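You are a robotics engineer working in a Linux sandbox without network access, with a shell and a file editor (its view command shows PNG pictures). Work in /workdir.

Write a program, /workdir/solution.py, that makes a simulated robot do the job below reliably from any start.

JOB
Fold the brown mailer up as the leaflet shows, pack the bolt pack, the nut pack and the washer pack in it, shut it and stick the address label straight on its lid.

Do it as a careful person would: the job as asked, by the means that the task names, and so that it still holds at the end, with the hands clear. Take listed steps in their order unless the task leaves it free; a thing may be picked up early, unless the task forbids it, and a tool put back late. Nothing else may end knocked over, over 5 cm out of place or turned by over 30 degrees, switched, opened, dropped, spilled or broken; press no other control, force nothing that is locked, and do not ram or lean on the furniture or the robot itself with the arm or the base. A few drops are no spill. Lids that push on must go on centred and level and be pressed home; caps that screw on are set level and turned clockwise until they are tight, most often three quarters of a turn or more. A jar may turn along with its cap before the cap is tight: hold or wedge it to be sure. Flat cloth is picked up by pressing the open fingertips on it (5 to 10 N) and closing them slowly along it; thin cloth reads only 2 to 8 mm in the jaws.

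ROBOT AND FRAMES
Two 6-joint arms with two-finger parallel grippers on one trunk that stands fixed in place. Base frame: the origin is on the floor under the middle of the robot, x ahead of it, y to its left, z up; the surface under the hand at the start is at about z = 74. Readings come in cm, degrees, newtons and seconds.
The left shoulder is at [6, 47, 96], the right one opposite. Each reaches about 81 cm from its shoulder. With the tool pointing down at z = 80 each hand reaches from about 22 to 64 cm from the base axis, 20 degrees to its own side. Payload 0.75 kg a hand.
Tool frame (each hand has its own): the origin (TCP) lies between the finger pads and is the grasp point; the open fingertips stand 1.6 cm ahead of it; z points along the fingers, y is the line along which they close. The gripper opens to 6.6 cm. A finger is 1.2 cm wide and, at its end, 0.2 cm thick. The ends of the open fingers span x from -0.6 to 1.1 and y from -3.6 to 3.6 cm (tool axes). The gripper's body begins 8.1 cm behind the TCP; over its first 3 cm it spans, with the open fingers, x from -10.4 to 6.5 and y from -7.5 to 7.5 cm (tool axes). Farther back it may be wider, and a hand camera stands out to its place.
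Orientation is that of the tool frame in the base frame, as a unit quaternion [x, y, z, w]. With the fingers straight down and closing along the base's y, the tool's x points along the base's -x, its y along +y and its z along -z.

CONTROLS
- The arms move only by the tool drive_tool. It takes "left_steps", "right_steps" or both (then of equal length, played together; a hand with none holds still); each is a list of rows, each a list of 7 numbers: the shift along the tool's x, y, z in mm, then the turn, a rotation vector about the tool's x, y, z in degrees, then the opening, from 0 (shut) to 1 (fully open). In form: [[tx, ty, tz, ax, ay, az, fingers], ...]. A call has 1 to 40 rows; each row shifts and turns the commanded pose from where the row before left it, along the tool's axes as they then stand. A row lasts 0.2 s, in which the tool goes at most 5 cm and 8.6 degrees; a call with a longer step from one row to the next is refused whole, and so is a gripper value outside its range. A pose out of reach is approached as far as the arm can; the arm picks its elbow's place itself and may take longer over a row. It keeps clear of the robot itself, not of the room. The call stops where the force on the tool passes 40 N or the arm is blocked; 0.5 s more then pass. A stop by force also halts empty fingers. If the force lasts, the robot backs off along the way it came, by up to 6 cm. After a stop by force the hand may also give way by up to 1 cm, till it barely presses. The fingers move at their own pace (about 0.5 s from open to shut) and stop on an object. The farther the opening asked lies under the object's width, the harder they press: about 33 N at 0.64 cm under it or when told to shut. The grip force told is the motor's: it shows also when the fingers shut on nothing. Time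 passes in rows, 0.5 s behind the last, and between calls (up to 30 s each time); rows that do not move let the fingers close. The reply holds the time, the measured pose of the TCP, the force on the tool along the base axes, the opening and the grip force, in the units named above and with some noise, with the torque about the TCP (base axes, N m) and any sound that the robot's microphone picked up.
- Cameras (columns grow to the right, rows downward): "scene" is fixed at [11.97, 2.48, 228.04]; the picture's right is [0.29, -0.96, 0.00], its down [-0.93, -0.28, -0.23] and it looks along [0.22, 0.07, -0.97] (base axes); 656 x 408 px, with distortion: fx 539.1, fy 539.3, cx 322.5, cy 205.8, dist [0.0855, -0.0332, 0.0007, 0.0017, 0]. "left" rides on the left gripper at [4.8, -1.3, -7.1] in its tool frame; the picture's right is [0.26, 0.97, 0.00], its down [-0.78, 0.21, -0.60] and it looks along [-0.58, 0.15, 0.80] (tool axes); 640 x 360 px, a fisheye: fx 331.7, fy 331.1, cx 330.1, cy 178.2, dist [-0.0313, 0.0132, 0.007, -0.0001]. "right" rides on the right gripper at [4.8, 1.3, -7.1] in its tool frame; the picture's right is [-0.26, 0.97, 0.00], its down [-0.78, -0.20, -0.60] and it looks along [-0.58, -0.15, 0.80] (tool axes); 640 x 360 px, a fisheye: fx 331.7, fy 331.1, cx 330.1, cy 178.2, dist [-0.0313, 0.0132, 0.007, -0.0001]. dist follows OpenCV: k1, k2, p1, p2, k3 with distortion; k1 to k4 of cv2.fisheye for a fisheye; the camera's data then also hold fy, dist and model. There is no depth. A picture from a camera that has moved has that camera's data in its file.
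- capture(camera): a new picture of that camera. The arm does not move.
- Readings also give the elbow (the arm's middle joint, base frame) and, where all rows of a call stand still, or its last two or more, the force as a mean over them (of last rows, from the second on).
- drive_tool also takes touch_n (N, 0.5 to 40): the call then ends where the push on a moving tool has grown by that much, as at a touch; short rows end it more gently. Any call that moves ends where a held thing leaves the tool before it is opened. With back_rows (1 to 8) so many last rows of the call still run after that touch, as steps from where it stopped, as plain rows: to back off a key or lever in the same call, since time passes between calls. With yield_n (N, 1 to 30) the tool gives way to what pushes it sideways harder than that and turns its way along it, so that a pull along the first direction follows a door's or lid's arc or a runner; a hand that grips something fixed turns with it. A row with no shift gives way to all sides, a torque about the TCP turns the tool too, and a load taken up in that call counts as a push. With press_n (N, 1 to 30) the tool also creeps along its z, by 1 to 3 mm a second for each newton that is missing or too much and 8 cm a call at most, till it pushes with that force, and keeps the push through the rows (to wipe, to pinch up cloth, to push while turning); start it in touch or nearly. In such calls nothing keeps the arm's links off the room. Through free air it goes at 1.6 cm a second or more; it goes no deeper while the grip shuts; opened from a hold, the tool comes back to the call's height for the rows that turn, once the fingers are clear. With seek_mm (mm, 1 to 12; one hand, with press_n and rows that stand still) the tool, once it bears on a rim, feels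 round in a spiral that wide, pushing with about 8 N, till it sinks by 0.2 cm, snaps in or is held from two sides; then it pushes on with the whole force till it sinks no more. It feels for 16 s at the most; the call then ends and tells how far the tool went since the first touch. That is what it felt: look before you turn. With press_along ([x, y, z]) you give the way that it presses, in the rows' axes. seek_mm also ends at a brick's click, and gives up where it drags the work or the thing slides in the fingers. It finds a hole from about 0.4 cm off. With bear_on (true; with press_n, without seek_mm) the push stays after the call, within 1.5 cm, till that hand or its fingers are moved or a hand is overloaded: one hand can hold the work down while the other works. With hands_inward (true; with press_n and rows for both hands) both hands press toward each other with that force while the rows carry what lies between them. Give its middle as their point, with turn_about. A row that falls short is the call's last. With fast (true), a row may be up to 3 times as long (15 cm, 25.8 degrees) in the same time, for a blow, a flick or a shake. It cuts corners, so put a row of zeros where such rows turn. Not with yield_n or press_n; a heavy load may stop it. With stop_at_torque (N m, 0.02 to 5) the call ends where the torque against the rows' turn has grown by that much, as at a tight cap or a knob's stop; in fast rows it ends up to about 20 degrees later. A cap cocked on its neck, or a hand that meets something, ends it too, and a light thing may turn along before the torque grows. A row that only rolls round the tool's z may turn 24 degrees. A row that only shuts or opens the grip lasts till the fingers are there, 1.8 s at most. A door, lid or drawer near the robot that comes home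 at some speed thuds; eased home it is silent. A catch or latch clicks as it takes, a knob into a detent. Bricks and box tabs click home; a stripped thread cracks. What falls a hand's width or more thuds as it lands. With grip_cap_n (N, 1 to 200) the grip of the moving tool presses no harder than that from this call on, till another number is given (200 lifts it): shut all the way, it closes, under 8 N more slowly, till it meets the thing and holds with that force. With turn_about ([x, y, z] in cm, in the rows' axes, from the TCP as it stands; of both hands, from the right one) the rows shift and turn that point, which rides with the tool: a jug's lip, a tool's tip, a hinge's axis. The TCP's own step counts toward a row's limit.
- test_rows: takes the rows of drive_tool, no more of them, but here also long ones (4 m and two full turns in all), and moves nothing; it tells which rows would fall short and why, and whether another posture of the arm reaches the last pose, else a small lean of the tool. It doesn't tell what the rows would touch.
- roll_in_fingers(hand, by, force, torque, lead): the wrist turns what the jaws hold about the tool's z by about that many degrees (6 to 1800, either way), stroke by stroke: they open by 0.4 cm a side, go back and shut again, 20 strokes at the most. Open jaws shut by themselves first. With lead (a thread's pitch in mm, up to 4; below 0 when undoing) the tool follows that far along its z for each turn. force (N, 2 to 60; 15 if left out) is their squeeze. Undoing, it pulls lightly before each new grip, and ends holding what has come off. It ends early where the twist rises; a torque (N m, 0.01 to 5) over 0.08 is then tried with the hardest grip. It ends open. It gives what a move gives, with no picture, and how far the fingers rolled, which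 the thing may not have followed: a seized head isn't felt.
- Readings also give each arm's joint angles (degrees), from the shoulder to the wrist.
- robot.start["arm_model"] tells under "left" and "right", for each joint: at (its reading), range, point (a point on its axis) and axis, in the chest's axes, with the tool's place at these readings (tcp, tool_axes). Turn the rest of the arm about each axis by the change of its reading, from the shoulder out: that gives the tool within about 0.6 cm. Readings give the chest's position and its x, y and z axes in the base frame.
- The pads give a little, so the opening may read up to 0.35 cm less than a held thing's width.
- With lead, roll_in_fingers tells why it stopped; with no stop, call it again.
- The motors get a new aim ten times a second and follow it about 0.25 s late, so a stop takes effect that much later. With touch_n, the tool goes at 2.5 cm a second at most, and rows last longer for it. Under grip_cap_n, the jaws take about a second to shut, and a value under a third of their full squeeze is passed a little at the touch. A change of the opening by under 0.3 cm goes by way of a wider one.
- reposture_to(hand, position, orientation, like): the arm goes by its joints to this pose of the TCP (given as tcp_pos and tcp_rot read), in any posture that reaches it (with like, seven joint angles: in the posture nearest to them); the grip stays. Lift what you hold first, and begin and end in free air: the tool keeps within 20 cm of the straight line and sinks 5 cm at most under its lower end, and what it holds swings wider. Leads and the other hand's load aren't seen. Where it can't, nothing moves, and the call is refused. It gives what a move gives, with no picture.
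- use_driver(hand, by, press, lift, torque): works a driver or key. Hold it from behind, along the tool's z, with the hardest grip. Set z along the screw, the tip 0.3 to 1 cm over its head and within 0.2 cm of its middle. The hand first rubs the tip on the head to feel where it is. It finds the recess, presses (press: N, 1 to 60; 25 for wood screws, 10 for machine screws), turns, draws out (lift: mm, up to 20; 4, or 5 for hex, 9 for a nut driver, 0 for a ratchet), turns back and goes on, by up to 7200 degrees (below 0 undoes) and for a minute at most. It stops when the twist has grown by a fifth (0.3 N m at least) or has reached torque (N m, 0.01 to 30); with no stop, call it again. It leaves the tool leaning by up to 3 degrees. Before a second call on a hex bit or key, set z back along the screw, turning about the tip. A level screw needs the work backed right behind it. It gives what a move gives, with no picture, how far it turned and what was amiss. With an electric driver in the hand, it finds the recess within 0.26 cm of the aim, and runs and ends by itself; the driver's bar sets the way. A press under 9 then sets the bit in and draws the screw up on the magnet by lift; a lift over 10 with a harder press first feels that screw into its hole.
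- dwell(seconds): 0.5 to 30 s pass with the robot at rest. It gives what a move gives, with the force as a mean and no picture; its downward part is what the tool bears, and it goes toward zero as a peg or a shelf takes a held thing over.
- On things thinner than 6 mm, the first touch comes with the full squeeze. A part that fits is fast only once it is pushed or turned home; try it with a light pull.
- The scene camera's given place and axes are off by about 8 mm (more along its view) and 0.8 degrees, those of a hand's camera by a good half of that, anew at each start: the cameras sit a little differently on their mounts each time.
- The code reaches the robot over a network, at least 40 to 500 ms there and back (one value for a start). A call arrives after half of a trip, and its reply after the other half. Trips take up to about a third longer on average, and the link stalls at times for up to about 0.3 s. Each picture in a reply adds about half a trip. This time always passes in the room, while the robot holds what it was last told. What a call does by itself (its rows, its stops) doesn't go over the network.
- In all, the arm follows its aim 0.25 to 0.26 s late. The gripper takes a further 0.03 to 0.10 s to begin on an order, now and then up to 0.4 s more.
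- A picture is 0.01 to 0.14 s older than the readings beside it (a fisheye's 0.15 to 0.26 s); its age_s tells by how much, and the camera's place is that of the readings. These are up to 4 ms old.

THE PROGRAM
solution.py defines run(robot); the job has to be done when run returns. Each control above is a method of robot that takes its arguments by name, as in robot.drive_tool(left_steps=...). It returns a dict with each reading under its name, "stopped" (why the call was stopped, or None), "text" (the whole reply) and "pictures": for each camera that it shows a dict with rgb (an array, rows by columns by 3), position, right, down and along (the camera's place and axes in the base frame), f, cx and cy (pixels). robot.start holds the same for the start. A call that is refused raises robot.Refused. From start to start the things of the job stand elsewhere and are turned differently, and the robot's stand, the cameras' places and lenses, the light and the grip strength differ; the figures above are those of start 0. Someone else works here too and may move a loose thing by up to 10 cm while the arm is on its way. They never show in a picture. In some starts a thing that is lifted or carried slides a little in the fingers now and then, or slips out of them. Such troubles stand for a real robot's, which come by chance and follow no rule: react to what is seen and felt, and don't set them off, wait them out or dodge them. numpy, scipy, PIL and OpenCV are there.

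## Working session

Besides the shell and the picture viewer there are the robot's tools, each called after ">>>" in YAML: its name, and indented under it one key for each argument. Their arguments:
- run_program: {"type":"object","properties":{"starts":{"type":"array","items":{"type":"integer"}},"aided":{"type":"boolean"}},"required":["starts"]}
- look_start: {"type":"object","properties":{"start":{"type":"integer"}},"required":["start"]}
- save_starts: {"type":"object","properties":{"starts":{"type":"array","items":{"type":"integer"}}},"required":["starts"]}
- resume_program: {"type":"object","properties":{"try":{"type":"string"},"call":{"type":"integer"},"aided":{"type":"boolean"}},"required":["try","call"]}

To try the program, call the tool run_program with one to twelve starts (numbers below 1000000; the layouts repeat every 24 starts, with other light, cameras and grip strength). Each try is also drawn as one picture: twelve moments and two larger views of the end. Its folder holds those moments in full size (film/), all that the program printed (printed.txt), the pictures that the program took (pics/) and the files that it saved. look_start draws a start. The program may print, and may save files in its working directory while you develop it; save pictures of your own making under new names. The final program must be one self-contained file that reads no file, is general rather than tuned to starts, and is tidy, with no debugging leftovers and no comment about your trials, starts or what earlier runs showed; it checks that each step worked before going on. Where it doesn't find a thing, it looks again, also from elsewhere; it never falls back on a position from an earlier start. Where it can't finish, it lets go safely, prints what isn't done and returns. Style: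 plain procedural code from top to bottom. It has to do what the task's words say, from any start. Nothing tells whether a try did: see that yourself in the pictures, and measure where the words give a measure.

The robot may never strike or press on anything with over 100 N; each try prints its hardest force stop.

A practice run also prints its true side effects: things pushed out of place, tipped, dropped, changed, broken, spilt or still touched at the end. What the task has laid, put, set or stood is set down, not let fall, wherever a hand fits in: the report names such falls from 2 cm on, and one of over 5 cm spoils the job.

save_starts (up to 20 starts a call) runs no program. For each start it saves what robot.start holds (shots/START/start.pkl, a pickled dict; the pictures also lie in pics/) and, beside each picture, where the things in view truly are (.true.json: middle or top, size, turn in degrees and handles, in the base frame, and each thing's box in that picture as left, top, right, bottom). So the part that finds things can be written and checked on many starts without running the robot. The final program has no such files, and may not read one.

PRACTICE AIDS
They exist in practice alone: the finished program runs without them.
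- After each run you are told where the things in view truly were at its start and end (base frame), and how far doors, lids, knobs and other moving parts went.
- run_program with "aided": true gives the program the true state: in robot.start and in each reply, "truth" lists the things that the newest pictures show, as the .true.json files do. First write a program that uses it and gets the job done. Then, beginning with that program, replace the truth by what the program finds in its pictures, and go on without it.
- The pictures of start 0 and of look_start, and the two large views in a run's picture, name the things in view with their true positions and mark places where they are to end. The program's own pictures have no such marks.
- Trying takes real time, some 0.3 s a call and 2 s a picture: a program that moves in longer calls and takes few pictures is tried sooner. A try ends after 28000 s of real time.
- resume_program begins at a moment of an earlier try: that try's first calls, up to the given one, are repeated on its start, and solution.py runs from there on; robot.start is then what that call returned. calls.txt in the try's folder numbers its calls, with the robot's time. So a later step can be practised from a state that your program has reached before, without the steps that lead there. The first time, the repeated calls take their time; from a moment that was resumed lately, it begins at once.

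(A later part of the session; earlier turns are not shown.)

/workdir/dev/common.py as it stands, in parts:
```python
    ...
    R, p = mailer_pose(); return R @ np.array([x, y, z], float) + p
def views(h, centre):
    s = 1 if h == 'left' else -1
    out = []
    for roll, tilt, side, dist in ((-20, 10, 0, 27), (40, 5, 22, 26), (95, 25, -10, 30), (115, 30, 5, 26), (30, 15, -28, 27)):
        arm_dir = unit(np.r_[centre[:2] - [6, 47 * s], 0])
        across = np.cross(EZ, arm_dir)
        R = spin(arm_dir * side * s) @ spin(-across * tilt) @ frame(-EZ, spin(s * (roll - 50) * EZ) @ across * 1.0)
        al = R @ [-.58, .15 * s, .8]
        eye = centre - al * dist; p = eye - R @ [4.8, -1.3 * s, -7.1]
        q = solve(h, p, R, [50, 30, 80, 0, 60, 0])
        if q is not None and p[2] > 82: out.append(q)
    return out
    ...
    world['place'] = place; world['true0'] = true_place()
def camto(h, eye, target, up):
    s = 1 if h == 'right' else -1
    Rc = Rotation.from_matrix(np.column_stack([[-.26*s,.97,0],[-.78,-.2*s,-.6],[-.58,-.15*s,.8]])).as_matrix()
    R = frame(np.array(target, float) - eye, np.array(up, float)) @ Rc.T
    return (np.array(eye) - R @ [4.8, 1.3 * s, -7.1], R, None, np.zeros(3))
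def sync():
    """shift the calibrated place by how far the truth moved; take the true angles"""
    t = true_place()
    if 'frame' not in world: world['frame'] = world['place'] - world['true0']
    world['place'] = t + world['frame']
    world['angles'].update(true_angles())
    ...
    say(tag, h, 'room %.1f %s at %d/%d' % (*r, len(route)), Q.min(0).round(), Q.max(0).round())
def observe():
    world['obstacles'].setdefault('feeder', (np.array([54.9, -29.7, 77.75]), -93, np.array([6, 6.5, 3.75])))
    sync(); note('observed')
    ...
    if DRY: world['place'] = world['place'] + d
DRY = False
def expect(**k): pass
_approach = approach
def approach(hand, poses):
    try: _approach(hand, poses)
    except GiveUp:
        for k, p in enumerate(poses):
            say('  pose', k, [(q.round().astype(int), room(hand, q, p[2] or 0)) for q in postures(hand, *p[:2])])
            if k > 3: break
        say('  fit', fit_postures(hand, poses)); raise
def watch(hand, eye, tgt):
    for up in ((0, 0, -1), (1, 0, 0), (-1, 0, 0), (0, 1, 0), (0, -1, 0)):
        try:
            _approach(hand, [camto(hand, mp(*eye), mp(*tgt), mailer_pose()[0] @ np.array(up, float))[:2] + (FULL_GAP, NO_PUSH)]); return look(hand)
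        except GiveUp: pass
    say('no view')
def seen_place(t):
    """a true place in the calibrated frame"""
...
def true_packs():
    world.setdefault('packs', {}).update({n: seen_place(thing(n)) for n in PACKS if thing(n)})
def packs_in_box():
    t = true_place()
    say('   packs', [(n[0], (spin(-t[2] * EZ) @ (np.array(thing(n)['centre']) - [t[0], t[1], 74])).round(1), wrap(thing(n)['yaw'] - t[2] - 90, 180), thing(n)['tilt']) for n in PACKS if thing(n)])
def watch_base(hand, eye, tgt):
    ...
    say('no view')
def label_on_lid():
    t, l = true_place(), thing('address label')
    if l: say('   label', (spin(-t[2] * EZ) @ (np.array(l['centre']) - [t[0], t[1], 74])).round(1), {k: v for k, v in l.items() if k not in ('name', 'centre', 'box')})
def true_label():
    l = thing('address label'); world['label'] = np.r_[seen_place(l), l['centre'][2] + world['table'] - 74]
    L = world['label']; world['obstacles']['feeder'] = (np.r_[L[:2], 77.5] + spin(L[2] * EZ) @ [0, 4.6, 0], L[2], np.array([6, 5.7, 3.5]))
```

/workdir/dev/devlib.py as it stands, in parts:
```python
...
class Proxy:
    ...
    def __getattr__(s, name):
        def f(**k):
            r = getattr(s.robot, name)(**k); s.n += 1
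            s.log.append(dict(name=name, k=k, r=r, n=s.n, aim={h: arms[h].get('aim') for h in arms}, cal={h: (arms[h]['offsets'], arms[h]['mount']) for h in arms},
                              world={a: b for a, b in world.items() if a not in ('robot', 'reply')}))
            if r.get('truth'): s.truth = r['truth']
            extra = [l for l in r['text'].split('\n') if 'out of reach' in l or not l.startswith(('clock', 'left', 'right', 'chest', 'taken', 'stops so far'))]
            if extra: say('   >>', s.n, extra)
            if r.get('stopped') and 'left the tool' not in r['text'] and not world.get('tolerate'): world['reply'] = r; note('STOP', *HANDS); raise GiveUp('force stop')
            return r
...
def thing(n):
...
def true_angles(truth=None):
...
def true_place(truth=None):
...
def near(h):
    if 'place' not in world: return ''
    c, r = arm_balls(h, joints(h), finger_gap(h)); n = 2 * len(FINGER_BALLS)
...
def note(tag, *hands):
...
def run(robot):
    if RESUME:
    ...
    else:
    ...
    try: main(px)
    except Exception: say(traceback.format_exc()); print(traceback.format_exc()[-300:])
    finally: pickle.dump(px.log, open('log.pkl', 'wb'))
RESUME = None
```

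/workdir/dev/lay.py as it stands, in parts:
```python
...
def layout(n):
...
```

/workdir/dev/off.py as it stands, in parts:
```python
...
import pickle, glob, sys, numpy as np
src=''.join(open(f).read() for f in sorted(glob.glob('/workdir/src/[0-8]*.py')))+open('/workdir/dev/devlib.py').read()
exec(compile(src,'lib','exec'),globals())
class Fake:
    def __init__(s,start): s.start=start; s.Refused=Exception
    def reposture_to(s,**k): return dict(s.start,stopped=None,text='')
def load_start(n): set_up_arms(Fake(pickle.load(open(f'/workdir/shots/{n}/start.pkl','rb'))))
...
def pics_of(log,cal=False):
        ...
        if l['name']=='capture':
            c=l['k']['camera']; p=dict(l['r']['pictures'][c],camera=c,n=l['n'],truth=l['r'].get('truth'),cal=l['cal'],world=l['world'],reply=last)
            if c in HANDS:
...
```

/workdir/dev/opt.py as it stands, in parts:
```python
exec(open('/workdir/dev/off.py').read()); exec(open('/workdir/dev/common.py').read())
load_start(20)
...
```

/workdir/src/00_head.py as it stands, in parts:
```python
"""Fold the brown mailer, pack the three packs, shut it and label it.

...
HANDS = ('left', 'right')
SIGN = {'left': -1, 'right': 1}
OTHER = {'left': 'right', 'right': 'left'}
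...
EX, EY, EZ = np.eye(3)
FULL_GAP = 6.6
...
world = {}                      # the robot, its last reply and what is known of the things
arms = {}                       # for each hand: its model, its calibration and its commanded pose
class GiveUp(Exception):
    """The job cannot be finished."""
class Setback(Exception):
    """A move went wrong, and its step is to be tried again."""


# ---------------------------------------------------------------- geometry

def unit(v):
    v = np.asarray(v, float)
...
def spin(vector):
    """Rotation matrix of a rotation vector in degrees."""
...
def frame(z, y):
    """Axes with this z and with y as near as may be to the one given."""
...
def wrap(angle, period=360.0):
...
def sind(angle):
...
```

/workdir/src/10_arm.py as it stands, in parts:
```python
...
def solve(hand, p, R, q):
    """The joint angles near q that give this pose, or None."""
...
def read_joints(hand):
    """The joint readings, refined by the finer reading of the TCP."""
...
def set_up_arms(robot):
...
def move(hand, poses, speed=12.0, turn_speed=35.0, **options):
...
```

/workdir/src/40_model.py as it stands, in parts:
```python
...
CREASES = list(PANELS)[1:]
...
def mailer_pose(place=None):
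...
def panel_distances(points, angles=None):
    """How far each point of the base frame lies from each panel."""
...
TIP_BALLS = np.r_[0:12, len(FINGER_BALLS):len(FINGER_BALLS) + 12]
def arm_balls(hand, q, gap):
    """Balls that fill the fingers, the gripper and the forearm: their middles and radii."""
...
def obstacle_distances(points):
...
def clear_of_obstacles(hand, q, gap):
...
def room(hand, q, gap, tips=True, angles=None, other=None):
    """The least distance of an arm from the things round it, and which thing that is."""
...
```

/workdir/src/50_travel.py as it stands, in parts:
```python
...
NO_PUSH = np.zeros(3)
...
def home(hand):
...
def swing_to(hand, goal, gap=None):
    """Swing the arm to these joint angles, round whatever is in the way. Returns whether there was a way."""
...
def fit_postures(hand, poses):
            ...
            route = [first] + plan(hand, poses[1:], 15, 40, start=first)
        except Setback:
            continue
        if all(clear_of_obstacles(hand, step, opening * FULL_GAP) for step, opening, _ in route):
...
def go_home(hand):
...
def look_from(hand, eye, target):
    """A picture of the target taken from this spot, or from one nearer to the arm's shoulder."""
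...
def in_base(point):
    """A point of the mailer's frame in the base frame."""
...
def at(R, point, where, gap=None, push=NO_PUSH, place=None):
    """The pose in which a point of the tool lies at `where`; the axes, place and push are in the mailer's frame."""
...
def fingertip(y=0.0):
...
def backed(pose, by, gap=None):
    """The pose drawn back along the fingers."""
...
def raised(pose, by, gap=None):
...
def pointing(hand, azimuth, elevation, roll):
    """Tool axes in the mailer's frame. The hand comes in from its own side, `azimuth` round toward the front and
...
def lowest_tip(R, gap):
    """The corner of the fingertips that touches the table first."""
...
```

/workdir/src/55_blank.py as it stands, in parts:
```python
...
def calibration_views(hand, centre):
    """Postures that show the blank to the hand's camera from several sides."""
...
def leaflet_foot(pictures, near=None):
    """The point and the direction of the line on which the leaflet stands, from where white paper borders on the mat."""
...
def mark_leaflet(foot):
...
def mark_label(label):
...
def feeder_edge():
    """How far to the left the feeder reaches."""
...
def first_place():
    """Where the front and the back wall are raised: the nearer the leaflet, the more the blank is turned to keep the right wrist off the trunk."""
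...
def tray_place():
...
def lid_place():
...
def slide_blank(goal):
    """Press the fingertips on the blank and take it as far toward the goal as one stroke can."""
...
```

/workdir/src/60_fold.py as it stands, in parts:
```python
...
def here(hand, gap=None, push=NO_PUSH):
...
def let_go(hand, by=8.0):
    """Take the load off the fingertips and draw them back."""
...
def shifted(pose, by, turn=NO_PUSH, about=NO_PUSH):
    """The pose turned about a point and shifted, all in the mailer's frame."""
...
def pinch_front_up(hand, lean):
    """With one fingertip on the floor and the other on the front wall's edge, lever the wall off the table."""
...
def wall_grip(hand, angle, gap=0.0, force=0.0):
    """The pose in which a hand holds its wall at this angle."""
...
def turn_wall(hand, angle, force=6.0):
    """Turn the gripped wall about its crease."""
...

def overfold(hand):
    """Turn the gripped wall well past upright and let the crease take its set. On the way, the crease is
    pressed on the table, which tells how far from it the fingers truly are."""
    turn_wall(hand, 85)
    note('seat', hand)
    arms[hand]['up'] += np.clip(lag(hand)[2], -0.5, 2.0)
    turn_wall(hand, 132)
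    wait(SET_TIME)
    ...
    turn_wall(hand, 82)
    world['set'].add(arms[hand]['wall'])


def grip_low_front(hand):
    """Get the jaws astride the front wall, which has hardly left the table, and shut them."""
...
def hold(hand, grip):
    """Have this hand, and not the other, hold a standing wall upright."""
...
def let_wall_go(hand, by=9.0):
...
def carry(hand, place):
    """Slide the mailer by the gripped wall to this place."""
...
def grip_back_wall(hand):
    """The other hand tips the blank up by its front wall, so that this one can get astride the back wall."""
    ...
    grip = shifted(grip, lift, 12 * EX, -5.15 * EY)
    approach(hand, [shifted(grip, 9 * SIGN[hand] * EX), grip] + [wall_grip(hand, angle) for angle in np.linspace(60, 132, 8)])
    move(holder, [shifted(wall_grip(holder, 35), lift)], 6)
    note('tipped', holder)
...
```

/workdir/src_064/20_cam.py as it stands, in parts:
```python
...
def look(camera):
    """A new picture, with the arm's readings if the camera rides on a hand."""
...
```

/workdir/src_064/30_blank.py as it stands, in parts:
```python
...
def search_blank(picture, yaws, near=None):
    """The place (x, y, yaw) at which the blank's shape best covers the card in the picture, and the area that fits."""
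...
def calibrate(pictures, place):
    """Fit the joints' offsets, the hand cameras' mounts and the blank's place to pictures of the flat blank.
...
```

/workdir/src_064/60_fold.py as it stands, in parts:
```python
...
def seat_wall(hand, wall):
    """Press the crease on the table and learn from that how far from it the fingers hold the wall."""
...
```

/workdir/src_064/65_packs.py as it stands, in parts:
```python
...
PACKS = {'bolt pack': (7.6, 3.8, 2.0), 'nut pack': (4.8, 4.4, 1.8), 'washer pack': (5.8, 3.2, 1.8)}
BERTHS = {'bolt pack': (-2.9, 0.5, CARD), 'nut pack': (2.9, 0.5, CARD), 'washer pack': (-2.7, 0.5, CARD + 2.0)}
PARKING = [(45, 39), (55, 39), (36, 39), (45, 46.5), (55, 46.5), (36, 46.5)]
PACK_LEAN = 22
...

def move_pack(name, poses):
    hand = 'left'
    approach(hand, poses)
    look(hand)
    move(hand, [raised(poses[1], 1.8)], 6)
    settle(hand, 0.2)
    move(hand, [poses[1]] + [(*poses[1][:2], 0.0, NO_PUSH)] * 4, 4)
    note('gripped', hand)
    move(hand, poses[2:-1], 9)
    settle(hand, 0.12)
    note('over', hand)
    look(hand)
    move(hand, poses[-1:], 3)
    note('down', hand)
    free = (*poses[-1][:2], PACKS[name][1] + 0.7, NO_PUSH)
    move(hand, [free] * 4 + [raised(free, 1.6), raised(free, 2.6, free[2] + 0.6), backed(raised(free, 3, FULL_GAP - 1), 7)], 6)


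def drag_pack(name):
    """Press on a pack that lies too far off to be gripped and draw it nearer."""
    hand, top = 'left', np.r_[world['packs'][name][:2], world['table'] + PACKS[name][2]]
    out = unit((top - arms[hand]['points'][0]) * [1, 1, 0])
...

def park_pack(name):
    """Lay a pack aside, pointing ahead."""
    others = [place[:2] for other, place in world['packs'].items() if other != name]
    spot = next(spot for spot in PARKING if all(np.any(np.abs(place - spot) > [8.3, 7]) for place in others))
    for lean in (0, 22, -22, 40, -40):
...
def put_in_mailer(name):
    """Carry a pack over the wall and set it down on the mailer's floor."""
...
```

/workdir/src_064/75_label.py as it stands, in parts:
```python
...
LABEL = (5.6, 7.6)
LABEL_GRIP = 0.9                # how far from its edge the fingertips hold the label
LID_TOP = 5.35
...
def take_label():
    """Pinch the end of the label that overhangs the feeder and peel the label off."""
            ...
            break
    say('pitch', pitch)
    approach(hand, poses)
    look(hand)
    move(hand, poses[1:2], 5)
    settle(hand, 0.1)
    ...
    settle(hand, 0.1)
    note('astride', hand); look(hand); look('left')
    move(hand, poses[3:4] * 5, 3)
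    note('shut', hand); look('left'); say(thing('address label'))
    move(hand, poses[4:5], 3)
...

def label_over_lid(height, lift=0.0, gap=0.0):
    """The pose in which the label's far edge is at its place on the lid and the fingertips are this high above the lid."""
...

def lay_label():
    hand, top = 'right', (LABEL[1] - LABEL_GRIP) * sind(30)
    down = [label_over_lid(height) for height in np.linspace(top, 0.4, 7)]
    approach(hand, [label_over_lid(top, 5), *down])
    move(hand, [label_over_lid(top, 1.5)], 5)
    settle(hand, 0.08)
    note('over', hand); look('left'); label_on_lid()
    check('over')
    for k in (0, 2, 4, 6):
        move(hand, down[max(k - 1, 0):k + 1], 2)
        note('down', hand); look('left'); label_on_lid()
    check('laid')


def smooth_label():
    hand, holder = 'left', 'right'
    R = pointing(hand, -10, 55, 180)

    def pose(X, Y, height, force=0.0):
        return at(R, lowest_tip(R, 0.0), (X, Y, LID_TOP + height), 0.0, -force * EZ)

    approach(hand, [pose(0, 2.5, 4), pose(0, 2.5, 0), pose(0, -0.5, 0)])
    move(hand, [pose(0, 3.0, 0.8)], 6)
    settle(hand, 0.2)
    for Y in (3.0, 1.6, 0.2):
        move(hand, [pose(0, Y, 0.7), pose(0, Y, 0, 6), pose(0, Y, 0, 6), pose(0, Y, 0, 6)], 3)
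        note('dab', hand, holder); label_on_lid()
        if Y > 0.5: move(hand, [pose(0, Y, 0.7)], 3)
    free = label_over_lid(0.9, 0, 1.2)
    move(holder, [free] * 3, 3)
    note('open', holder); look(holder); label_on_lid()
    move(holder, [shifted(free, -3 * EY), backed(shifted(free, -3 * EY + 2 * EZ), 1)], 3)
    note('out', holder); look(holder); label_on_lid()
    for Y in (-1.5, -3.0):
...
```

```bash
cd /workdir && python3 - <<'E'
def sub(f,a,b,n=1):
    s=open(f).read(); assert a in s,(f,a); open(f,'w').write(s.replace(a,b) if n==0 else s.replace(a,b,n))
sub('src/00_head.py','''tried again."""
''','''tried again."""


class Moved(Exception):
    """A last look showed the thing elsewhere, and the step is to be planned anew."""
''')
s=open('src/65_packs.py').read()
s=s.replace("PARKING = [(45, 39), (55, 39), (36, 39), (45, 46.5), (55, 46.5), (36, 46.5)]","PARKING = [(46, 42), (56, 42), (37, 43), (51, 34.5), (41, 49.5), (52, 49.5)]")
a,b=s.index("def move_pack"),s.index("def drag_pack")
s=s[:a]+'''def move_pack(name, poses):
    hand, width = 'left', PACKS[name][1]
    approach(hand, poses)
    check_pack_place(name)
    move(hand, [raised(poses[1], 1.8)], 7)
    settle(hand, 0.25)
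    move(hand, [poses[1]] + [(*poses[1][:2], 0.0, NO_PUSH)] * 4, 4)
    note('gripped', hand)
    for pose in poses[2:-1]:
        if finger_gap(hand) < 1.2:
            raise Setback('the %s is not in the fingers' % name)
        move(hand, [pose], 11)
    settle(hand, 0.15)
    note('over', hand)
    move(hand, poses[-1:], 3)
    note('down', hand)
    free = (*poses[-1][:2], width + 0.7, NO_PUSH)
    move(hand, [free] * 4 + [raised(free, 1.6), raised(free, 2.6, free[2] + 0.6), backed(raised(free, 3, FULL_GAP - 1), 7)], 7)


'''+s[b:]
s=s.replace("""    approach(hand, poses)
    move(hand, poses[1:2], 8)""","""    approach(hand, poses)
    check_pack_place(name)
    move(hand, poses[1:2], 8)""")
s=s.replace("""        park_pack(name)
    return bool(poses)""","""        park_pack(name)""")
s=s.replace("[8.3, 7]","[8.0, 6.5]")
open('src/65_packs.py','w').write(s)
s=open('src/75_label.py').read()
import re
s=s.replace("    say('pitch', pitch)\n    approach(hand, poses)\n    look(hand)\n","    say('pitch', pitch)\n    approach(hand, poses)\n    check_label_place()\n")
a,b=s.index("    note('astride'"),s.index("def label_over_lid")
s=s[:a]+'''    move(hand, poses[3:4] * 5 + poses[4:5], 3)
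    move(hand, poses[5:], 7)
    note('label up', hand)


'''+s[b:]
s=s[:s.index("def lay_label")]+'''def lay_label():
    """Set the label's far edge on the lid and lay the rest down after it."""
    hand, top = 'right', (LABEL[1] - LABEL_GRIP) * sind(30)
    down = [label_over_lid(height) for height in np.linspace(top, 0.4, 7)]
    approach(hand, [label_over_lid(top, 5), *down])
    move(hand, [label_over_lid(top, 1.5)], 5)
    settle(hand, 0.08)
    check_label_in_hand()
    move(hand, down, 2.5)
    note('laid', hand)


def smooth_label():
    """Press the label's far part on, draw the other hand's finger out from under its near end and press that on too."""
    hand, holder = 'left', 'right'
    R = pointing(hand, -10, 55, 180)

    def dab(X, Y):
        above, on = (at(R, lowest_tip(R, 0.0), (X, Y, LID_TOP + height), 0.0, -force * EZ) for height, force in ((0.7, 0), (-0.2, 5)))
        return [above, on, on, on, above]

    approach(hand, [raised(dab(0, 3.2)[0], 4), *dab(0, 3.2), *dab(0, 0)])
    move(hand, dab(0, 3.2)[:1], 6)
    settle(hand, 0.2)
    move(hand, dab(0, 3.2) + dab(0, 1.7) + dab(0, 0.2)[:-1], 4)
    free = label_over_lid(0.9, 0, 1.2)
    move(holder, [free] * 3 + [shifted(free, -3 * EY), shifted(free, -3 * EY + 6 * EZ)], 3.5)
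    note('out', hand, holder)
    go_home(holder)
    spots = [(0, -1.5), (0, -3.0), (-2, -3.0), (-2, 0), (-2, 3.2), (2, 3.2), (2, 0), (2, -3.0)]
    move(hand, dab(0, 0.2)[-1:] + [pose for spot in spots for pose in dab(*spot)], 5)
    let_go(hand)
'''
open('src/75_label.py','w').write(s)
E
cat > src/90_job.py <<'E'


# ---------------------------------------------------------------- the job, step by step

def withdraw():
    """After a setback: a hand that holds no wall opens a little and draws back."""
    for hand in HANDS:
        if holds(hand):
            continue
        arms[hand]['held'] = None
        gap = min(FULL_GAP, finger_gap(hand) + 1.2)
        if room(hand, joints(hand), gap)[0] < 3:
            for away in (raised(backed(here(hand, gap), 4), 3), raised(here(hand, gap), 5), backed(here(hand, gap), 4)):
                try:
                    move(hand, [here(hand, gap), here(hand, gap), away], 6, grip_cap_n=200)
                    break
                except Setback:
                    pass


def repeat(what, step, check, tries=3):
    """Do a step until the check, which looks at the outcome, finds it done."""
    spare = 4
    while tries:
        try:
            step()
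        except Moved:
            if spare:
                spare -= 1
                continue
        except Setback as setback:
            print('%s: %s' % (what, setback))
            say('SETBACK', what, setback)
            withdraw()
        tries -= 1
        try:
            if check():
                note('DONE ' + what)
                mark(what)
                return
            say('NOT DONE', what)
        except Setback as setback:
            say('SETBACK in check', what, setback)
            withdraw()
    raise GiveUp(what)


def fold(what, hand, grip, steps, goals, tries=3):
    """Have the other hand hold the mailer by this grip, if one is named, and do the steps till the creases are within their goals."""
    def step():
        if grip:
            hold(OTHER[hand], grip)
        for action, *details in steps:
            action(hand, *details)

    def check():
        inspect(OTHER[hand] if holds(hand) else hand, goals)
        return all(low <= world['angles'][name] <= high for name, (low, high) in goals.items())

    repeat(what, step, check, tries)


def survey():
    """Find the blank, calibrate the arms and their cameras on it, and find the other things."""
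    for hand in HANDS:
        go_home(hand)
    scene = look('scene')
    world['place'] = find_blank(scene)
    foot = leaflet_foot([scene])
    if foot:
        mark_leaflet(foot)
    pictures = []
    for hand in HANDS:
        pictures += [look(hand) for q in calibration_views(hand, in_base((0, 4, 0))) if swing_to(hand, q, FULL_GAP)]
        go_home(hand)
    world['place'], shares = calibrate(pictures, world['place'])
    say('shares', shares, [picture['camera'][0] for picture in pictures], [arms[hand]['offsets'] for hand in HANDS])
    world['calibrated'] = all(sum(share > 0.75 for share, picture in zip(shares, pictures) if picture['camera'] == hand) >= 3 for hand in HANDS)
    calibrated()
    foot = leaflet_foot(pictures, foot) or foot
    say('leaflet', foot)
    if foot is None:
        raise Setback('the leaflet was not found')
    mark_leaflet(foot)
    find_label()
    go_home('right')
    find_packs()


def clear_table():
    """Lay the packs aside and slide the blank to its place."""
    def parked(name):
        find_pack(name)
        return world['packs'][name][1] > 34

    for name in sorted(PACKS, key=lambda name: -world['packs'][name][1]):
        if world['packs'][name][1] < 39:
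            repeat('lay the %s aside' % name, lambda: park_pack(name), lambda: parked(name), 4)

    def in_place():
        miss = world['place'] - first_place()
        return np.hypot(*miss[:2]) < 1.3 and abs(wrap(miss[2])) < 4

    say('first place', first_place(), tray_place())
    if not in_place():
        repeat('slide the blank to its place', lambda: slide_blank(first_place()), in_place, 7)
    go_home('left')


def raise_front(hand):
    if world['angles']['front'] < 55:
        grip_low_front(hand)
    else:
        hold(hand, 'front')
    overfold(hand)


def raise_back(hand):
    if world['angles']['back'] < 35:
        if not holds(OTHER[hand]):
            hold(OTHER[hand], 'front')
        grip_back_wall(hand)
    else:
        hold(hand, 'back')
    overfold(hand)


def bring(hand, grip, place):
    """Slide the mailer to a place by one of its standing walls."""
    def step():
        hold(hand, grip)
        turn_wall(hand, 89)
        carry(hand, place)
        turn_wall(hand, 89, 10)

    def check():
        inspect(OTHER[hand], loose=not holds(hand))
        return np.hypot(*(world['place'] - place)[:2]) < 2.5 and abs(wrap(world['place'][2] - place[2])) < 8

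    repeat('move the mailer', step, check)


def fold_tray():
    fold('lift the front wall', 'right', None, [(pinch_front_up, 42)], {'front': (22, 180)}, 4)
    fold('raise the front wall', 'right', None, [(raise_front,)], {'front': (62, 110)})
    fold('raise the back wall', 'left', None, [(raise_back,)], {'back': (62, 110)})
    bring('left', 'back', tray_place())
    fold('square the front wall', 'right', 'back', [(flatten_front,)], {'front': (80, 105)})
    for hand, grip in (('right', 'back'), ('left', 'front')):
        for wall in ('back', 'front'):
            ear = '%s %s ear' % (hand, wall)
            fold('turn the %s in' % ear, hand, grip, [(fold_ear, wall, 145 if wall == 'back' else 142)], {ear: (72, 115)})
        square = [(flatten_front, 93)] if grip == 'back' else []
        fold('raise the %s wall' % hand, hand, grip, square + [(raise_side,)], {hand + ' outer': (35, 95)})
        fold('roll the %s wall in' % hand, hand, grip, [(roll_side,)], {hand + ' outer': (82, 98), hand + ' top': (70, 110), hand + ' inner': (70, 110)})


def pack_mailer():
    bring('right', 'front', lid_place())
    let_wall_go('right')
    go_home('right')
    for name in PACKS:
        repeat('pack the ' + name, lambda: (find_pack(name), put_in_mailer(name)), lambda: is_packed(name), 5)
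    go_home('left')


def shut_mailer():
    fold('bend the flap', 'left', 'high', [(roll_flap,)], {'flap': (52, 100)})
    for hand in HANDS:
        fold('bend the %s wing' % hand, hand, 'high', [(turn_wing,)], {hand + ' wing': (50, 120)})
        fold('turn the %s wing in' % hand, hand, 'high', [(pinch_wing,)], {hand + ' wing': (90, 120)})
    fold('shut the lid', 'right', 'high', [(shut_lid,)], {'lid': (84, 100)})


def label_mailer():
    repeat('take the label', lambda: (find_label(), take_label()), label_taken)
    repeat('lay the label on the lid', lambda: (inspect('left', loose=True), lay_label(), smooth_label()), label_is_on, 1)


def job(robot):
    set_up_arms(robot)
    world.update(angles=dict.fromkeys(CREASES, 0.0), set=set(), calibrated=False)
    repeat('find the things', survey, lambda: world['calibrated'])
    clear_table()
    fold_tray()
    pack_mailer()
    shut_mailer()
    label_mailer()
    for hand in HANDS:
        go_home(hand)
E
cat > dev/aided.py <<'E'

# ---- truth in place of vision
def mark(what): check(what.replace(' ', '_'))
def find_blank(scene):
    place, area = search_blank(scene, np.arange(0, 360, 6.)); say('blank', place, area, true_place()); return place
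def calibrated(): world['frame'] = world['place'] - true_place(); world['frame'][2] = wrap(world['frame'][2]); say('frame', world['frame'])
def shot(cam, tag):
    p = look(cam); world['robot'].log[-1]['tag'] = tag; return p
def inspect(hand, goals=(), loose=False):
    s = SIGN[hand]
    flat = world['angles']['back'] < 20
    look_from(hand, in_base((s * 10, -1, 31) if flat else (s * 16, -8, 25)), in_base((0, 3, 0) if flat else (s * 3, 1, 3)))
    world['robot'].log[-1]['tag'] = 'inspect'; world['robot'].log[-1]['goals'] = list(goals); prior = dict(world['angles']); A = true_angles()
    for cam in (OTHER[hand], 'scene'):
        shot(cam, 'beside'); A.update(true_angles())
    sync(); world['angles'].update(A); world['place'][2] = wrap(world['place'][2] + 90) - 90
    say('   seen', world['place'], {k: (round(A[k]) if k in A else '?') for k in goals})
def line_up(hand, poses):
    approach(hand, poses)
    if not any(map(holds, HANDS)):
        old = world['place']; shot(hand, 'line'); sync()
        if np.hypot(*(world['place'] - old)[:2]) > 0.35: say('MOVED', old, world['place']); raise Moved()
        world['place'] = old
def expect(**k): world['angles'].update(k)
def find_label():
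    L = world.get('label', np.array([44., -37, -90, 81.5]))
    look_from('right', np.array([L[0] - 6, L[1], 106.]), L[[0, 1, 3]]); world['robot'].log[-1]['tag'] = 'label'
    if not thing('address label'): look('scene')
    l = thing('address label'); mark_label(np.r_[seen_place(l), l['centre'][2] + world['table'] - 74])
def check_label_place(): shot('right', 'label close')
def label_taken():
    shot('right', 'label held'); say(thing('address label')); return True
def check_label_in_hand(): shot('left', 'label over'); shot('right', 'label over'); label_on_lid()
def label_is_on(): inspect('left'); label_on_lid(); return True
def find_packs():
    look_from('left', np.array([42, 24, 112.]), np.array([46, 24, 74.])); world['robot'].log[-1]['tag'] = 'packs'; true_packs(); look('scene'); true_packs()
def find_pack(name):
    shot('left', 'pack'); true_packs()
    if not thing(name): look('scene'); true_packs()
def check_pack_place(name):
    old = world['packs'][name]; shot('left', 'pack close'); true_packs()
    if np.hypot(*(world['packs'][name] - old)[:2]) > 0.35: say('MOVED', name, old, world['packs'][name]); raise Moved()
def is_packed(name):
    look_from('left', in_base((-6, -6, 24)), in_base((0, 0, 2))); world['robot'].log[-1]['tag'] = 'packed'; sync(); true_packs(); packs_in_box()
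    return np.all(np.abs((np.r_[world['packs'][name][:2], 0] - in_base((0, 0, 0))) @ mailer_pose()[0])[:2] < [7, 5])
def main(robot): job(robot)
E
python3 - <<'E'
s=open('/workdir/dev/devlib.py').read()
s=s.replace("world['reply'] = r; note('STOP', *HANDS); raise GiveUp('force stop')","world['reply'] = r; note('STOP', *HANDS)")
s=s.replace("if 'place' not in world: return ''","if world.get('place') is None: return ''")
s=s.replace("except Exception: say(traceback.format_exc()); print(traceback.format_exc()[-300:])","except Exception as e: say('FAILED', repr(e), traceback.format_exc() if not isinstance(e, GiveUp) else '')")
s=s.replace("finally: pickle.dump(px.log, open('log.pkl', 'wb'))","finally: pickle.dump(px.log, open('log.pkl', 'wb')); say('END cpu %.0f' % time.process_time())")
open('/workdir/dev/devlib.py','w').write(s)
s=open('/workdir/dev/common.py').read()
s=s[:s.index('def views')]+s[s.index('def camto'):]
s=s.replace("except GiveUp:\n        for k, p","except Setback:\n        for k, p").replace("except GiveUp: pass","except Setback: pass").replace("def expect(**k): pass\n","")
s=s[:s.index('def observe')]+s[s.index('DRY = False'):s.index('def true_label')]
s=s.replace("    if 'frame' not in world: world['frame'] = world['place'] - world['true0']\n","").replace("def sync():\n","def sync():\n    if not thing('brown mailer'): return\n")
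s=s.replace("def packs_in_box():\n","def packs_in_box():\n    if not thing('brown mailer'): return\n").replace("def label_on_lid():\n","def label_on_lid():\n    if not thing('brown mailer'): return\n")
open('/workdir/dev/common.py','w').write(s)
E
sed -i 's/src\/\[0-8\]\*/src\/[0-9]*/' mk.sh dev/off.py
cat > dev/dry.py <<'E'
# kinematic dry run of the whole job on layouts: dry.py n1 n2 ...
import sys, inspect as I
exec(open('/workdir/dev/off.py').read()); exec(open('/workdir/dev/lay.py').read())
PAN='-p' in sys.argv
def play(routes,**o):
    for h,route in routes.items():
        worst={}
        for q,op,_ in route[::2]+route[-1:]:
            c,r=arm_balls(h,q,op*FULL_GAP); oc,orr=arm_balls(OTHER[h],arms[OTHER[h]]['aim'],arms[OTHER[h]]['opening']*FULL_GAP)
            d=panel_distances(c) if PAN else {}
            for v in d.values(): v[TIP_BALLS]=99
            d.update({k.upper():v for k,v in obstacle_distances(c).items()})
            d['OTHER']=np.min(np.linalg.norm(c[:,None]-oc,axis=2)-orr,axis=1)
            for n,pl in world['packs'].items():
                if pl[1]>30 and 'pack' not in world['what']: d['PACK']=np.minimum(d.get('PACK',99),np.linalg.norm(np.maximum(np.abs((c-[pl[0],pl[1],75])@spin(pl[2]*EZ))-np.array(PACKS[n])/2,0),axis=1))
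            for n,v in d.items(): worst[n]=min(worst.get(n,99),np.min(v-r))
        who=[f.function for f in I.stack()[1:5] if f.function not in('reposture','move','<module>','main')]
        bad=' '.join('%s %.1f'%(n,v) for n,v in sorted(worst.items(),key=lambda t:t[1]) if v<(2.7 if n=='TRUNK' else 1.0 if n.isupper() else 0.0))
        if 'label' in world['what'] and bad.startswith('FEEDER'): bad=''
        if bad: print('  ',world['what'],h[0],who[0],bad)
        world['rows']=world.get('rows',0)+len(route)+3
        arms[h].update(aim=route[-1][0],opening=route[-1][1],push=route[-1][2])
def reposture(h,q):
    play({h:[(arms[h]['aim']+k*(q-arms[h]['aim']),arms[h]['opening'],NO_PUSH) for k in np.linspace(0,1,8)]})
def nothing(*a,**k): pass
settle=wait=note=check=look=mark=check_pack_place=find_pack=check_label_place=check_label_in_hand=check_hold=nothing
def say(*a):
    if a[0] in ('SETBACK','SETBACK in check','stroke','first place','pitch'): print('  ',*a)
def finger_gap(h): return 5.0 if 'lift' in world['what'] else 3.0 if 'pack' in world['what'] else arms[h]['opening']*FULL_GAP+0.3
def holds(h): return arms[h]['held'] is not None
def joints(h): return arms[h]['aim']
def lag(h): return np.zeros(3)
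def expect(**k): world['angles'].update(k)
line_up=approach
def inspect(hand,goals=(),loose=False):
    s=SIGN[hand]; flat=world['angles']['back']<20
    look_from(hand,in_base((s*10,-1,31) if flat else (s*16,-8,25)),in_base((0,3,0) if flat else (s*3,1,3)))
def find_label(): L=world['label']; look_from('right',np.array([L[0]-6,L[1],106.]),L[[0,1,3]])
label_taken=label_is_on=lambda:True
def is_packed(name): look_from('left',in_base((-6,-6,24)),in_base((0,0,2))); return world['packs'][name][1]<20
_mp=move_pack
def move_pack(name,poses):
    _mp(name,poses); p,R=poses[-1][:2]; world['packs'][name]=np.r_[(p+R@fingertip())[:2],np.degrees(np.arctan2(R[0,1],-R[1,1]))]
_dp=drag_pack
def drag_pack(name):
    print('   drag',name); _dp(name); world['packs'][name][:2]-=11*unit(world['packs'][name][:2]-[6,47])
_rep=repeat
def repeat(what,*a): world['what']=what; return _rep(what,*a)
for n in [int(a) for a in sys.argv[1:] if a.isdigit()]:
    world['what']=''; rp=reposture; reposture=nothing; load_start(n); reposture=rp; L=layout(n); t=time.time()
    for h in HANDS: arms[h]['aim']=read_joints(h)
    joints_=joints
    world.update(what='',angles=dict.fromkeys(CREASES,0.0),set=set(),place=L['brown mailer'],packs={k:L[k] for k in PACKS})
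    mark_leaflet(leaflet_foot([dict(world['robot'].start['pictures']['scene'],camera='scene')])); mark_label(np.r_[L['address label'],81.5])
    print('START',n,'leaflet %.0f feeder %.0f'%(world['leaflet'][0][0],feeder_edge()),L['brown mailer'],'views',[len(calibration_views(h,in_base((0,4,0)))) for h in HANDS])
    try:
        for h in HANDS: go_home(h)
        clear_table(); fold_tray(); pack_mailer(); shut_mailer(); label_mailer()
    except Exception as e: print('   FAILED',world['what'],repr(e),'' if isinstance(e,(GiveUp,Setback)) else traceback.format_exc())
    print('   time %.0f cpu %.0f'%(world['rows']*.2,time.time()-t),flush=True)
E
sed -i "s/^def joints(h): return arms\[h\]\['aim'\]/def joints(h): return arms[h].get('aim')/" dev/dry.py
(python3 dev/dry.py 20 3 > /tmp/d1.txt 2>&1 & python3 dev/dry.py 8 11 > /tmp/d2.txt 2>&1; wait); cat /tmp/d1.txt /tmp/d2.txt | cut -c1-200
```

```text
START 20 leaflet 74 feeder -23 [ 40.9  -0.7 -88. ] views [3, 3]
   first place [ 43.     5.65 -90.  ] [ 43.5    5.65 -90.  ]
   stroke left 4 4
lift the front wall: the right hand finds no way to [35.3  1.8 81.7]
   SETBACK lift the front wall the right hand finds no way to [35.3  1.8 81.7]
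lift the front wall: the right hand finds no way to [35.3  1.8 81.7]
   SETBACK lift the front wall the right hand finds no way to [35.3  1.8 81.7]
lift the front wall: the right hand finds no way to [35.3  1.8 81.7]
   SETBACK lift the front wall the right hand finds no way to [35.3  1.8 81.7]
lift the front wall: the right hand finds no way to [35.3  1.8 81.7]
   SETBACK lift the front wall the right hand finds no way to [35.3  1.8 81.7]
   FAILED lift the front wall GiveUp('lift the front wall') 
   time 58 cpu 3
START 3 leaflet 58 feeder -29 [ 29.3   0.1 -87. ] views [2, 2]
   first place [ 33.51   1.   -60.  ] [ 43.5   4.  -90. ]
   stroke left 5 5
raise the back wall: the left hand finds no way to [30.4 20.9 81.6]
   SETBACK raise the back wall the left hand finds no way to [30.4 20.9 81.6]
raise the back wall: the left hand finds no way to [30.4 20.9 81.6]
   SETBACK raise the back wall the left hand finds no way to [30.4 20.9 81.6]
raise the back wall: the left hand finds no way to [30.4 20.9 81.6]
   SETBACK raise the back wall the left hand finds no way to [30.4 20.9 81.6]
   FAILED raise the back wall GiveUp('raise the back wall') 
   time 125 cpu 3
START 8 leaflet 74 feeder -33 [ 42.7 -12.   65. ] views [3, 3]
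   drag bolt pack
   first place [ 43.   4. -90.] [ 43.5   4.  -90. ]
   stroke right 15 15
lift the front wall: the right hand finds no way to [35.3  0.2 81.7]
   SETBACK lift the front wall the right hand finds no way to [35.3  0.2 81.7]
lift the front wall: the right hand finds no way to [35.3  0.2 81.7]
   SETBACK lift the front wall the right hand finds no way to [35.3  0.2 81.7]
lift the front wall: the right hand finds no way to [35.3  0.2 81.7]
   SETBACK lift the front wall the right hand finds no way to [35.3  0.2 81.7]
lift the front wall: the right hand finds no way to [35.3  0.2 81.7]
   SETBACK lift the front wall the right hand finds no way to [35.3  0.2 81.7]
   FAILED lift the front wall GiveUp('lift the front wall') 
   time 92 cpu 5
START 11 leaflet 57 feeder -29 [ 30.1   2.2 -82. ] views [2, 2]
   first place [ 33.5   1.  -60. ] [ 43.5   4.  -90. ]
   stroke left 4 4
raise the back wall: the left hand finds no way to [30.4 20.9 81.6]
   SETBACK raise the back wall the left hand finds no way to [30.4 20.9 81.6]
raise the back wall: the left hand finds no way to [30.4 20.9 81.6]
   SETBACK raise the back wall the left hand finds no way to [30.4 20.9 81.6]
raise the back wall: the left hand finds no way to [30.4 20.9 81.6]
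   SETBACK raise the back wall the left hand finds no way to [30.4 20.9 81.6]
   FAILED raise the back wall GiveUp('raise the back wall') 
   time 124 cpu 3
```

```bash
cd /workdir && cat > /tmp/t.py <<'E'
import sys; sys.argv=['x']
exec(open('/workdir/dev/dry.py').read())
world['what']=''; rp=reposture; reposture=nothing; load_start(20); reposture=rp
class Bad(Exception): pass
def play(routes,**o):
    for h,route in routes.items():
        for q,op,_ in route[::2]:
            if not clear_of_obstacles(h,q,op*FULL_GAP): raise Bad()
        arms[h].update(aim=route[-1][0],opening=route[-1][1],push=route[-1][2])
def swing_to(h,q,gap=None): arms[h]['aim']=q; return True
def trial(place):
    out=''
    world.update(what='lift',angles=dict.fromkeys(CREASES,0.0),set=set(),place=np.array(place,float))
    for h in HANDS: arms[h].update(aim=home(h),held=None)
    for c,f in (('p',lambda:pinch_front_up('right',42)),('q',lambda:pinch_front_up('left',42)),('f',lambda:(expect(front=28),grip_low_front('right'),overfold('right'))),('b',lambda:(grip_back_wall('left'),overfold('left')))):
        try: f()
        except (Setback,Bad):
            out+=c
            if c=='f': break
    return out or '.'
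for a in (0,10,15,20,25,30):
    print('turn',a)
    for x in (32,34,36,38,40,42):
        if x<41-0.5*a-2: continue
        print('  x',x,*['%4s'%trial((x,y,a-90)) for y in (-6,-3,0,3,6)])
E
python3 /tmp/t.py; cat > /tmp/t2.py <<'E'
import sys; sys.argv=['x']
exec(open('/workdir/dev/dry.py').read())
world['what']=''; rp=reposture; reposture=nothing; load_start(20); reposture=rp
for centre in (np.array([45,0,74.]),np.array([33,0,74.])):
  hand='right'; s=1
  out = unit((centre - arms[hand]['points'][0]) * [1, 1, 0]); across = np.cross(EZ, out)
  for roll, tilt, side, distance in ((-20, 10, 0, 27), (40, 5, 22, 26), (95, 25, -10, 30), (115, 30, 5, 26), (30, 15, -28, 27)):
        for more in (0, 20):
            R = spin(-s * side * out) @ spin(-(tilt + more) * across) @ frame(-EZ, spin(s * (50 - roll) * EZ) @ across)
            p = centre - R @ (distance * np.array([-0.58, -0.15 * s, 0.8]) + [4.8, 1.3 * s, -7.1])
            q = solve(hand, p, R, [50, 30, 80, 0, 60, 0]); print(roll,more,p,q,q is not None and clear_of_obstacles(hand,q,6.6))
E
python3 /tmp/t2.py; head -3 runs/015_start20/out.txt | cut -c1-400
```

```text
turn 0
  x 40   qb    b    b    b   pb
  x 42   qb   qb    .    p    p
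turn 10
  x 34   qf   qf   qf   qf   qf
  x 36    f    f    f    f   pf
  x 38    b    b    b   pb   pb
  x 40    .    .    .    p   pf
  x 42    q    .    p   pf   pf
turn 15
  x 32  pqf  pqf  pqf  pqf  pqf
  x 34   qf   qf   qf   qf  pqf
  x 36   qb   qb   qb   qb  pqb
  x 38    .    .    .    p   pf
  x 40    .    .    p   pf   pf
  x 42    .    p   pf   pf   pf
turn 20
  x 32   qf   qf   qf   qf  pqf
  x 34   qf   qf   qf   qf  pqf
  x 36   qb   qb   qb  pqb  pqf
  x 38    .    .    p   pf   pf
  x 40    .    .   pf   pf   pf
  x 42    .   pf   pf   pf   pf
turn 25
  x 32   qf   qf   qf   qf  pqf
  x 34   qb   qb   qb  pqb  pqf
  x 36   qb   qb   qb  pqf  pqf
  x 38    b    b   pf   pf   pf
  x 40    .   pf   pf   pf   pf
  x 42   pf   pf   pf   pf   pf
turn 30
  x 32   qf   qf   qf  pqf  pqf
  x 34   qb   qb   qb  pqf  pqf
  x 36   qb   qb  pqf  pqf  pqf
  x 38    b   pf   pf   pf   pf
  x 40    f   pf   pf   pf   pf
  x 42   pf   pf   pf   pf   pf
-20 0 [ 46.56 -12.63  87.19] [ 39.6   34.01  76.84   2.09  59.35 -81.66] True
-20 20 [ 44.01 -15.69  83.41] [  36.77   23.62  109.19   20.85   19.07 -101.63] True
40 0 [33.29 -5.52 85.51] [ 65.52  35.57  80.07 -24.53  67.26  14.38] True
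40 20 [32.34 -9.47 81.08] [ 66.02  26.44 111.7  -53.46  33.32  44.36] True
95 0 [29.8  -4.49 88.26] [ 58.5   17.93 105.71  10.91  30.57  47.22] True
95 20 [26.87 -6.59 83.08] [ 63.82  18.83 129.28  10.65 -14.12  51.17] True
115 0 [30.81  0.64 83.92] [ 67.09  30.2   96.14 -26.95  28.44 101.37] True
115 20 [29.01 -2.03 80.35] [ 69.93  30.73 117.83  49.37 -24.04  27.43] False
30 0 [ 40.51 -15.14  83.29] [ 30.06  30.72  97.15  39.63  53.78 -61.04] True
30 20 [ 36.61 -15.71  78.31] [  31.03   29.4   122.39   92.33   33.55 -114.  ] True
-20 0 [ 36.69 -12.18  87.19] [ 47.71  22.2   97.07   2.7   51.01 -83.97] True
-20 20 [ 34.7  -15.63  83.41] [  43.76   14.65  124.82   35.19   14.05 -118.68] True
40 0 [22.4  -7.44 85.51] [ 77.75  24.63  99.5  -26.04  60.48  20.53] False
40 20 [ 22.13 -11.49  81.08] [ 79.15  18.43 127.02 -62.43  31.17  58.03] False
95 0 [18.78 -7.01 88.26] [ 70.     7.42 121.59  11.34  25.03  47.87] True
95 20 [16.26 -9.58 83.08] [ 77.38  11.59 143.41  14.69 -21.23  50.4 ] False
115 0 [18.91 -1.79 83.92] [ 79.9   20.81 113.   -37.26  23.3  114.95] False
115 20 [17.59 -4.72 80.35] [ 84.19  24.74 132.2   44.32 -31.29  37.58] False
30 0 [ 31.16 -15.69  83.29] [ 36.26  21.75 113.54  42.67  49.96 -69.84] True
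30 20 [ 27.4  -16.91  78.31] [  36.14   23.88  136.42   99.86   36.37 -128.41] True
[ 41.51  -0.58 -88.16] [ 40.86  -0.71 -88.13] 74.00193211471066 [1.   0.   0.99 1.   0.   1.   0.9  0.95 0.99 0.93] 2.051098108291626 [(array([ 1.61,  0.29, -0.09, -3.78, -1.99,  3.25]), array([-0.19, -0.2 , -0.36,  0.56,  0.15,  0.19])), (array([ 0.43,  0.5 , -0.73, -1.17, -0.77,  0.72]), array([ 0.14,  0.62, -0.04,  0.29, -0.08,  0.07]))]
CHECK cal call 27 t 41.2
33 t52 down r lag[-0.05 -0.12 -0.18] F[-6.1, -8.1, 18.7] g6.18 | ([40.9, -0.7, 74.1], -88.0, 0) fw=0 bw=-0 lfe=0 low=0 lwt=-0 rfe=0 rbe=0 row=0 rwt=-0 riw=-0 ?l,tf,lbe,llw,liw,rlw
```

```bash
cd /workdir && python3 - <<'E'
def sub(f,a,b,n=1):
    s=open(f).read(); assert a in s,(f,a); open(f,'w').write(s.replace(a,b) if n==0 else s.replace(a,b,n))
sub('src/60_fold.py',"[wall_grip(hand, angle) for angle in np.linspace(60, 132, 8)])\n    move(holder","[wall_grip(hand, angle) for angle in (60, 75, 89)])\n    move(holder")
sub('src/60_fold.py','''def overfold(hand):
    """Turn the gripped wall well past upright and let the crease take its set. On the way, the crease is
    pressed on the table, which tells how far from it the fingers truly are."""
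    turn_wall(hand, 85)
    note('seat', hand)
    arms[hand]['up'] += np.clip(lag(hand)[2], -0.5, 2.0)
''','''def seat_wall(hand):
    """Stand the gripped wall up and press its crease on the table, which tells how far from it the fingers truly are."""
    turn_wall(hand, 85)
    note('seat', hand)
    arms[hand]['up'] += np.clip(lag(hand)[2], -0.5, 2.0)


def overfold(hand):
    """Turn the gripped wall well past upright and let the crease take its set."""
''')
sub('src/60_fold.py',"    world['set'].add(arms[hand]['wall'])\n","")
sub('src/90_job.py',"        hold(hand, 'front')\n    overfold(hand)","        hold(hand, 'front')\n    seat_wall(hand)\n    overfold(hand)")
sub('src/90_job.py',"        hold(hand, 'back')\n    overfold(hand)","        hold(hand, 'back')\n    seat_wall(hand)\n    carry(hand, tray_place())\n    overfold(hand)\n    turn_wall(hand, 89, 10)")
sub('src/90_job.py',"    bring('left', 'back', tray_place())\n","")
sub('src/90_job.py',"set=set(), ","")
E
cat > /tmp/t.py <<'E'
import sys; sys.argv=['x']
exec(open('/workdir/dev/dry.py').read())
world['what']=''; rp=reposture; reposture=nothing; load_start(20); reposture=rp
W=[]
def play(routes,**o):
    for h,route in routes.items():
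        for q,op,_ in route[::2]:
            c,r=arm_balls(h,q,op*FULL_GAP); d=obstacle_distances(c)['trunk']-r; k=d.argmin(); W.append((d[k],h[0],k-48,c[k,2]))
        arms[h].update(aim=route[-1][0],opening=route[-1][1],push=route[-1][2])
def swing_to(h,q,gap=None): play({h:[(q,(gap or 0)/6.6,NO_PUSH)]}); return True
def clear_of_obstacles(*a): return True
def trial(place):
    out=''
    world.update(what='lift',angles=dict.fromkeys(CREASES,0.0),place=np.array(place,float))
    for h in HANDS: arms[h].update(aim=home(h),held=None)
    for c,f in (('p',lambda:pinch_front_up('right',42)),('f',lambda:(expect(front=28),grip_low_front('right'),overfold('right'))),('b',lambda:(grip_back_wall('left'),seat_wall('left')))):
        W.clear()
        try: f(); w=min(W); out+=' %s:%4.1f %s#%-2d z%.0f'%(c,*w)
        except Setback: out+=' %s:  unreachable  '%c
    return out
for x,a in ((32.5,25),(33,30),(34,35),(35,40),(34,25),(36,20),(36,25),(38,15),(40,10),(42,0)):
    for y in (-3,1): print(x,a,y,trial((x,y,a-90)))
E
python3 /tmp/t.py
```

```text
32.5 25 -3  p: 4.2 r#7  z84 f: 2.2 r#21 z87 b: 0.5 r#7  z82
32.5 25 1  p: 4.2 r#7  z84 f: 2.2 r#21 z87 b: 0.5 r#7  z82
33 30 -3  p: 5.8 r#7  z84 f: 3.5 r#21 z87 b: 2.4 r#20 z87
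33 30 1  p: 5.8 r#7  z84 f: 3.5 r#21 z87 b: 2.4 r#20 z87
34 35 -3  p: 7.8 r#7  z84 f: 5.5 r#21 z87 b: 3.3 r#21 z88
34 35 1  p:  unreachable   f:  unreachable   b:  unreachable  
35 40 -3  p:  unreachable   f:  unreachable   b:  unreachable  
35 40 1  p:  unreachable   f:  unreachable   b:  unreachable  
34 25 -3  p: 5.7 r#7  z84 f: 3.3 r#21 z87 b: 2.0 r#7  z82
34 25 1  p: 5.7 r#7  z84 f: 3.3 r#21 z87 b: 2.0 r#7  z82
36 20 -3  p: 6.8 r#7  z84 f: 4.0 r#21 z87 b: 2.4 r#7  z82
36 20 1  p: 6.8 r#7  z84 f: 4.0 r#21 z87 b: 2.4 r#7  z82
36 25 -3  p: 7.7 r#7  z84 f: 5.0 r#21 z87 b: 3.1 r#21 z88
36 25 1  p:  unreachable   f: 5.0 r#21 z87 b: 3.1 r#21 z88
38 15 -3  p: 7.9 r#7  z84 f: 4.8 r#7  z84 b: 2.9 r#7  z82
38 15 1  p: 7.9 r#7  z84 f: 4.8 r#7  z84 b: 2.9 r#7  z82
40 10 -3  p: 9.1 r#7  z84 f: 5.4 r#7  z84 b: 3.6 r#7  z82
40 10 1  p:  unreachable   f: 5.4 r#7  z84 b: 3.6 r#7  z82
42 0 -3  p: 9.9 r#7  z84 f: 4.8 r#24 z87 b:  unreachable  
42 0 1  p: 9.9 r#7  z84 f: 4.8 r#24 z87 b: 2.8 r#23 z89
```

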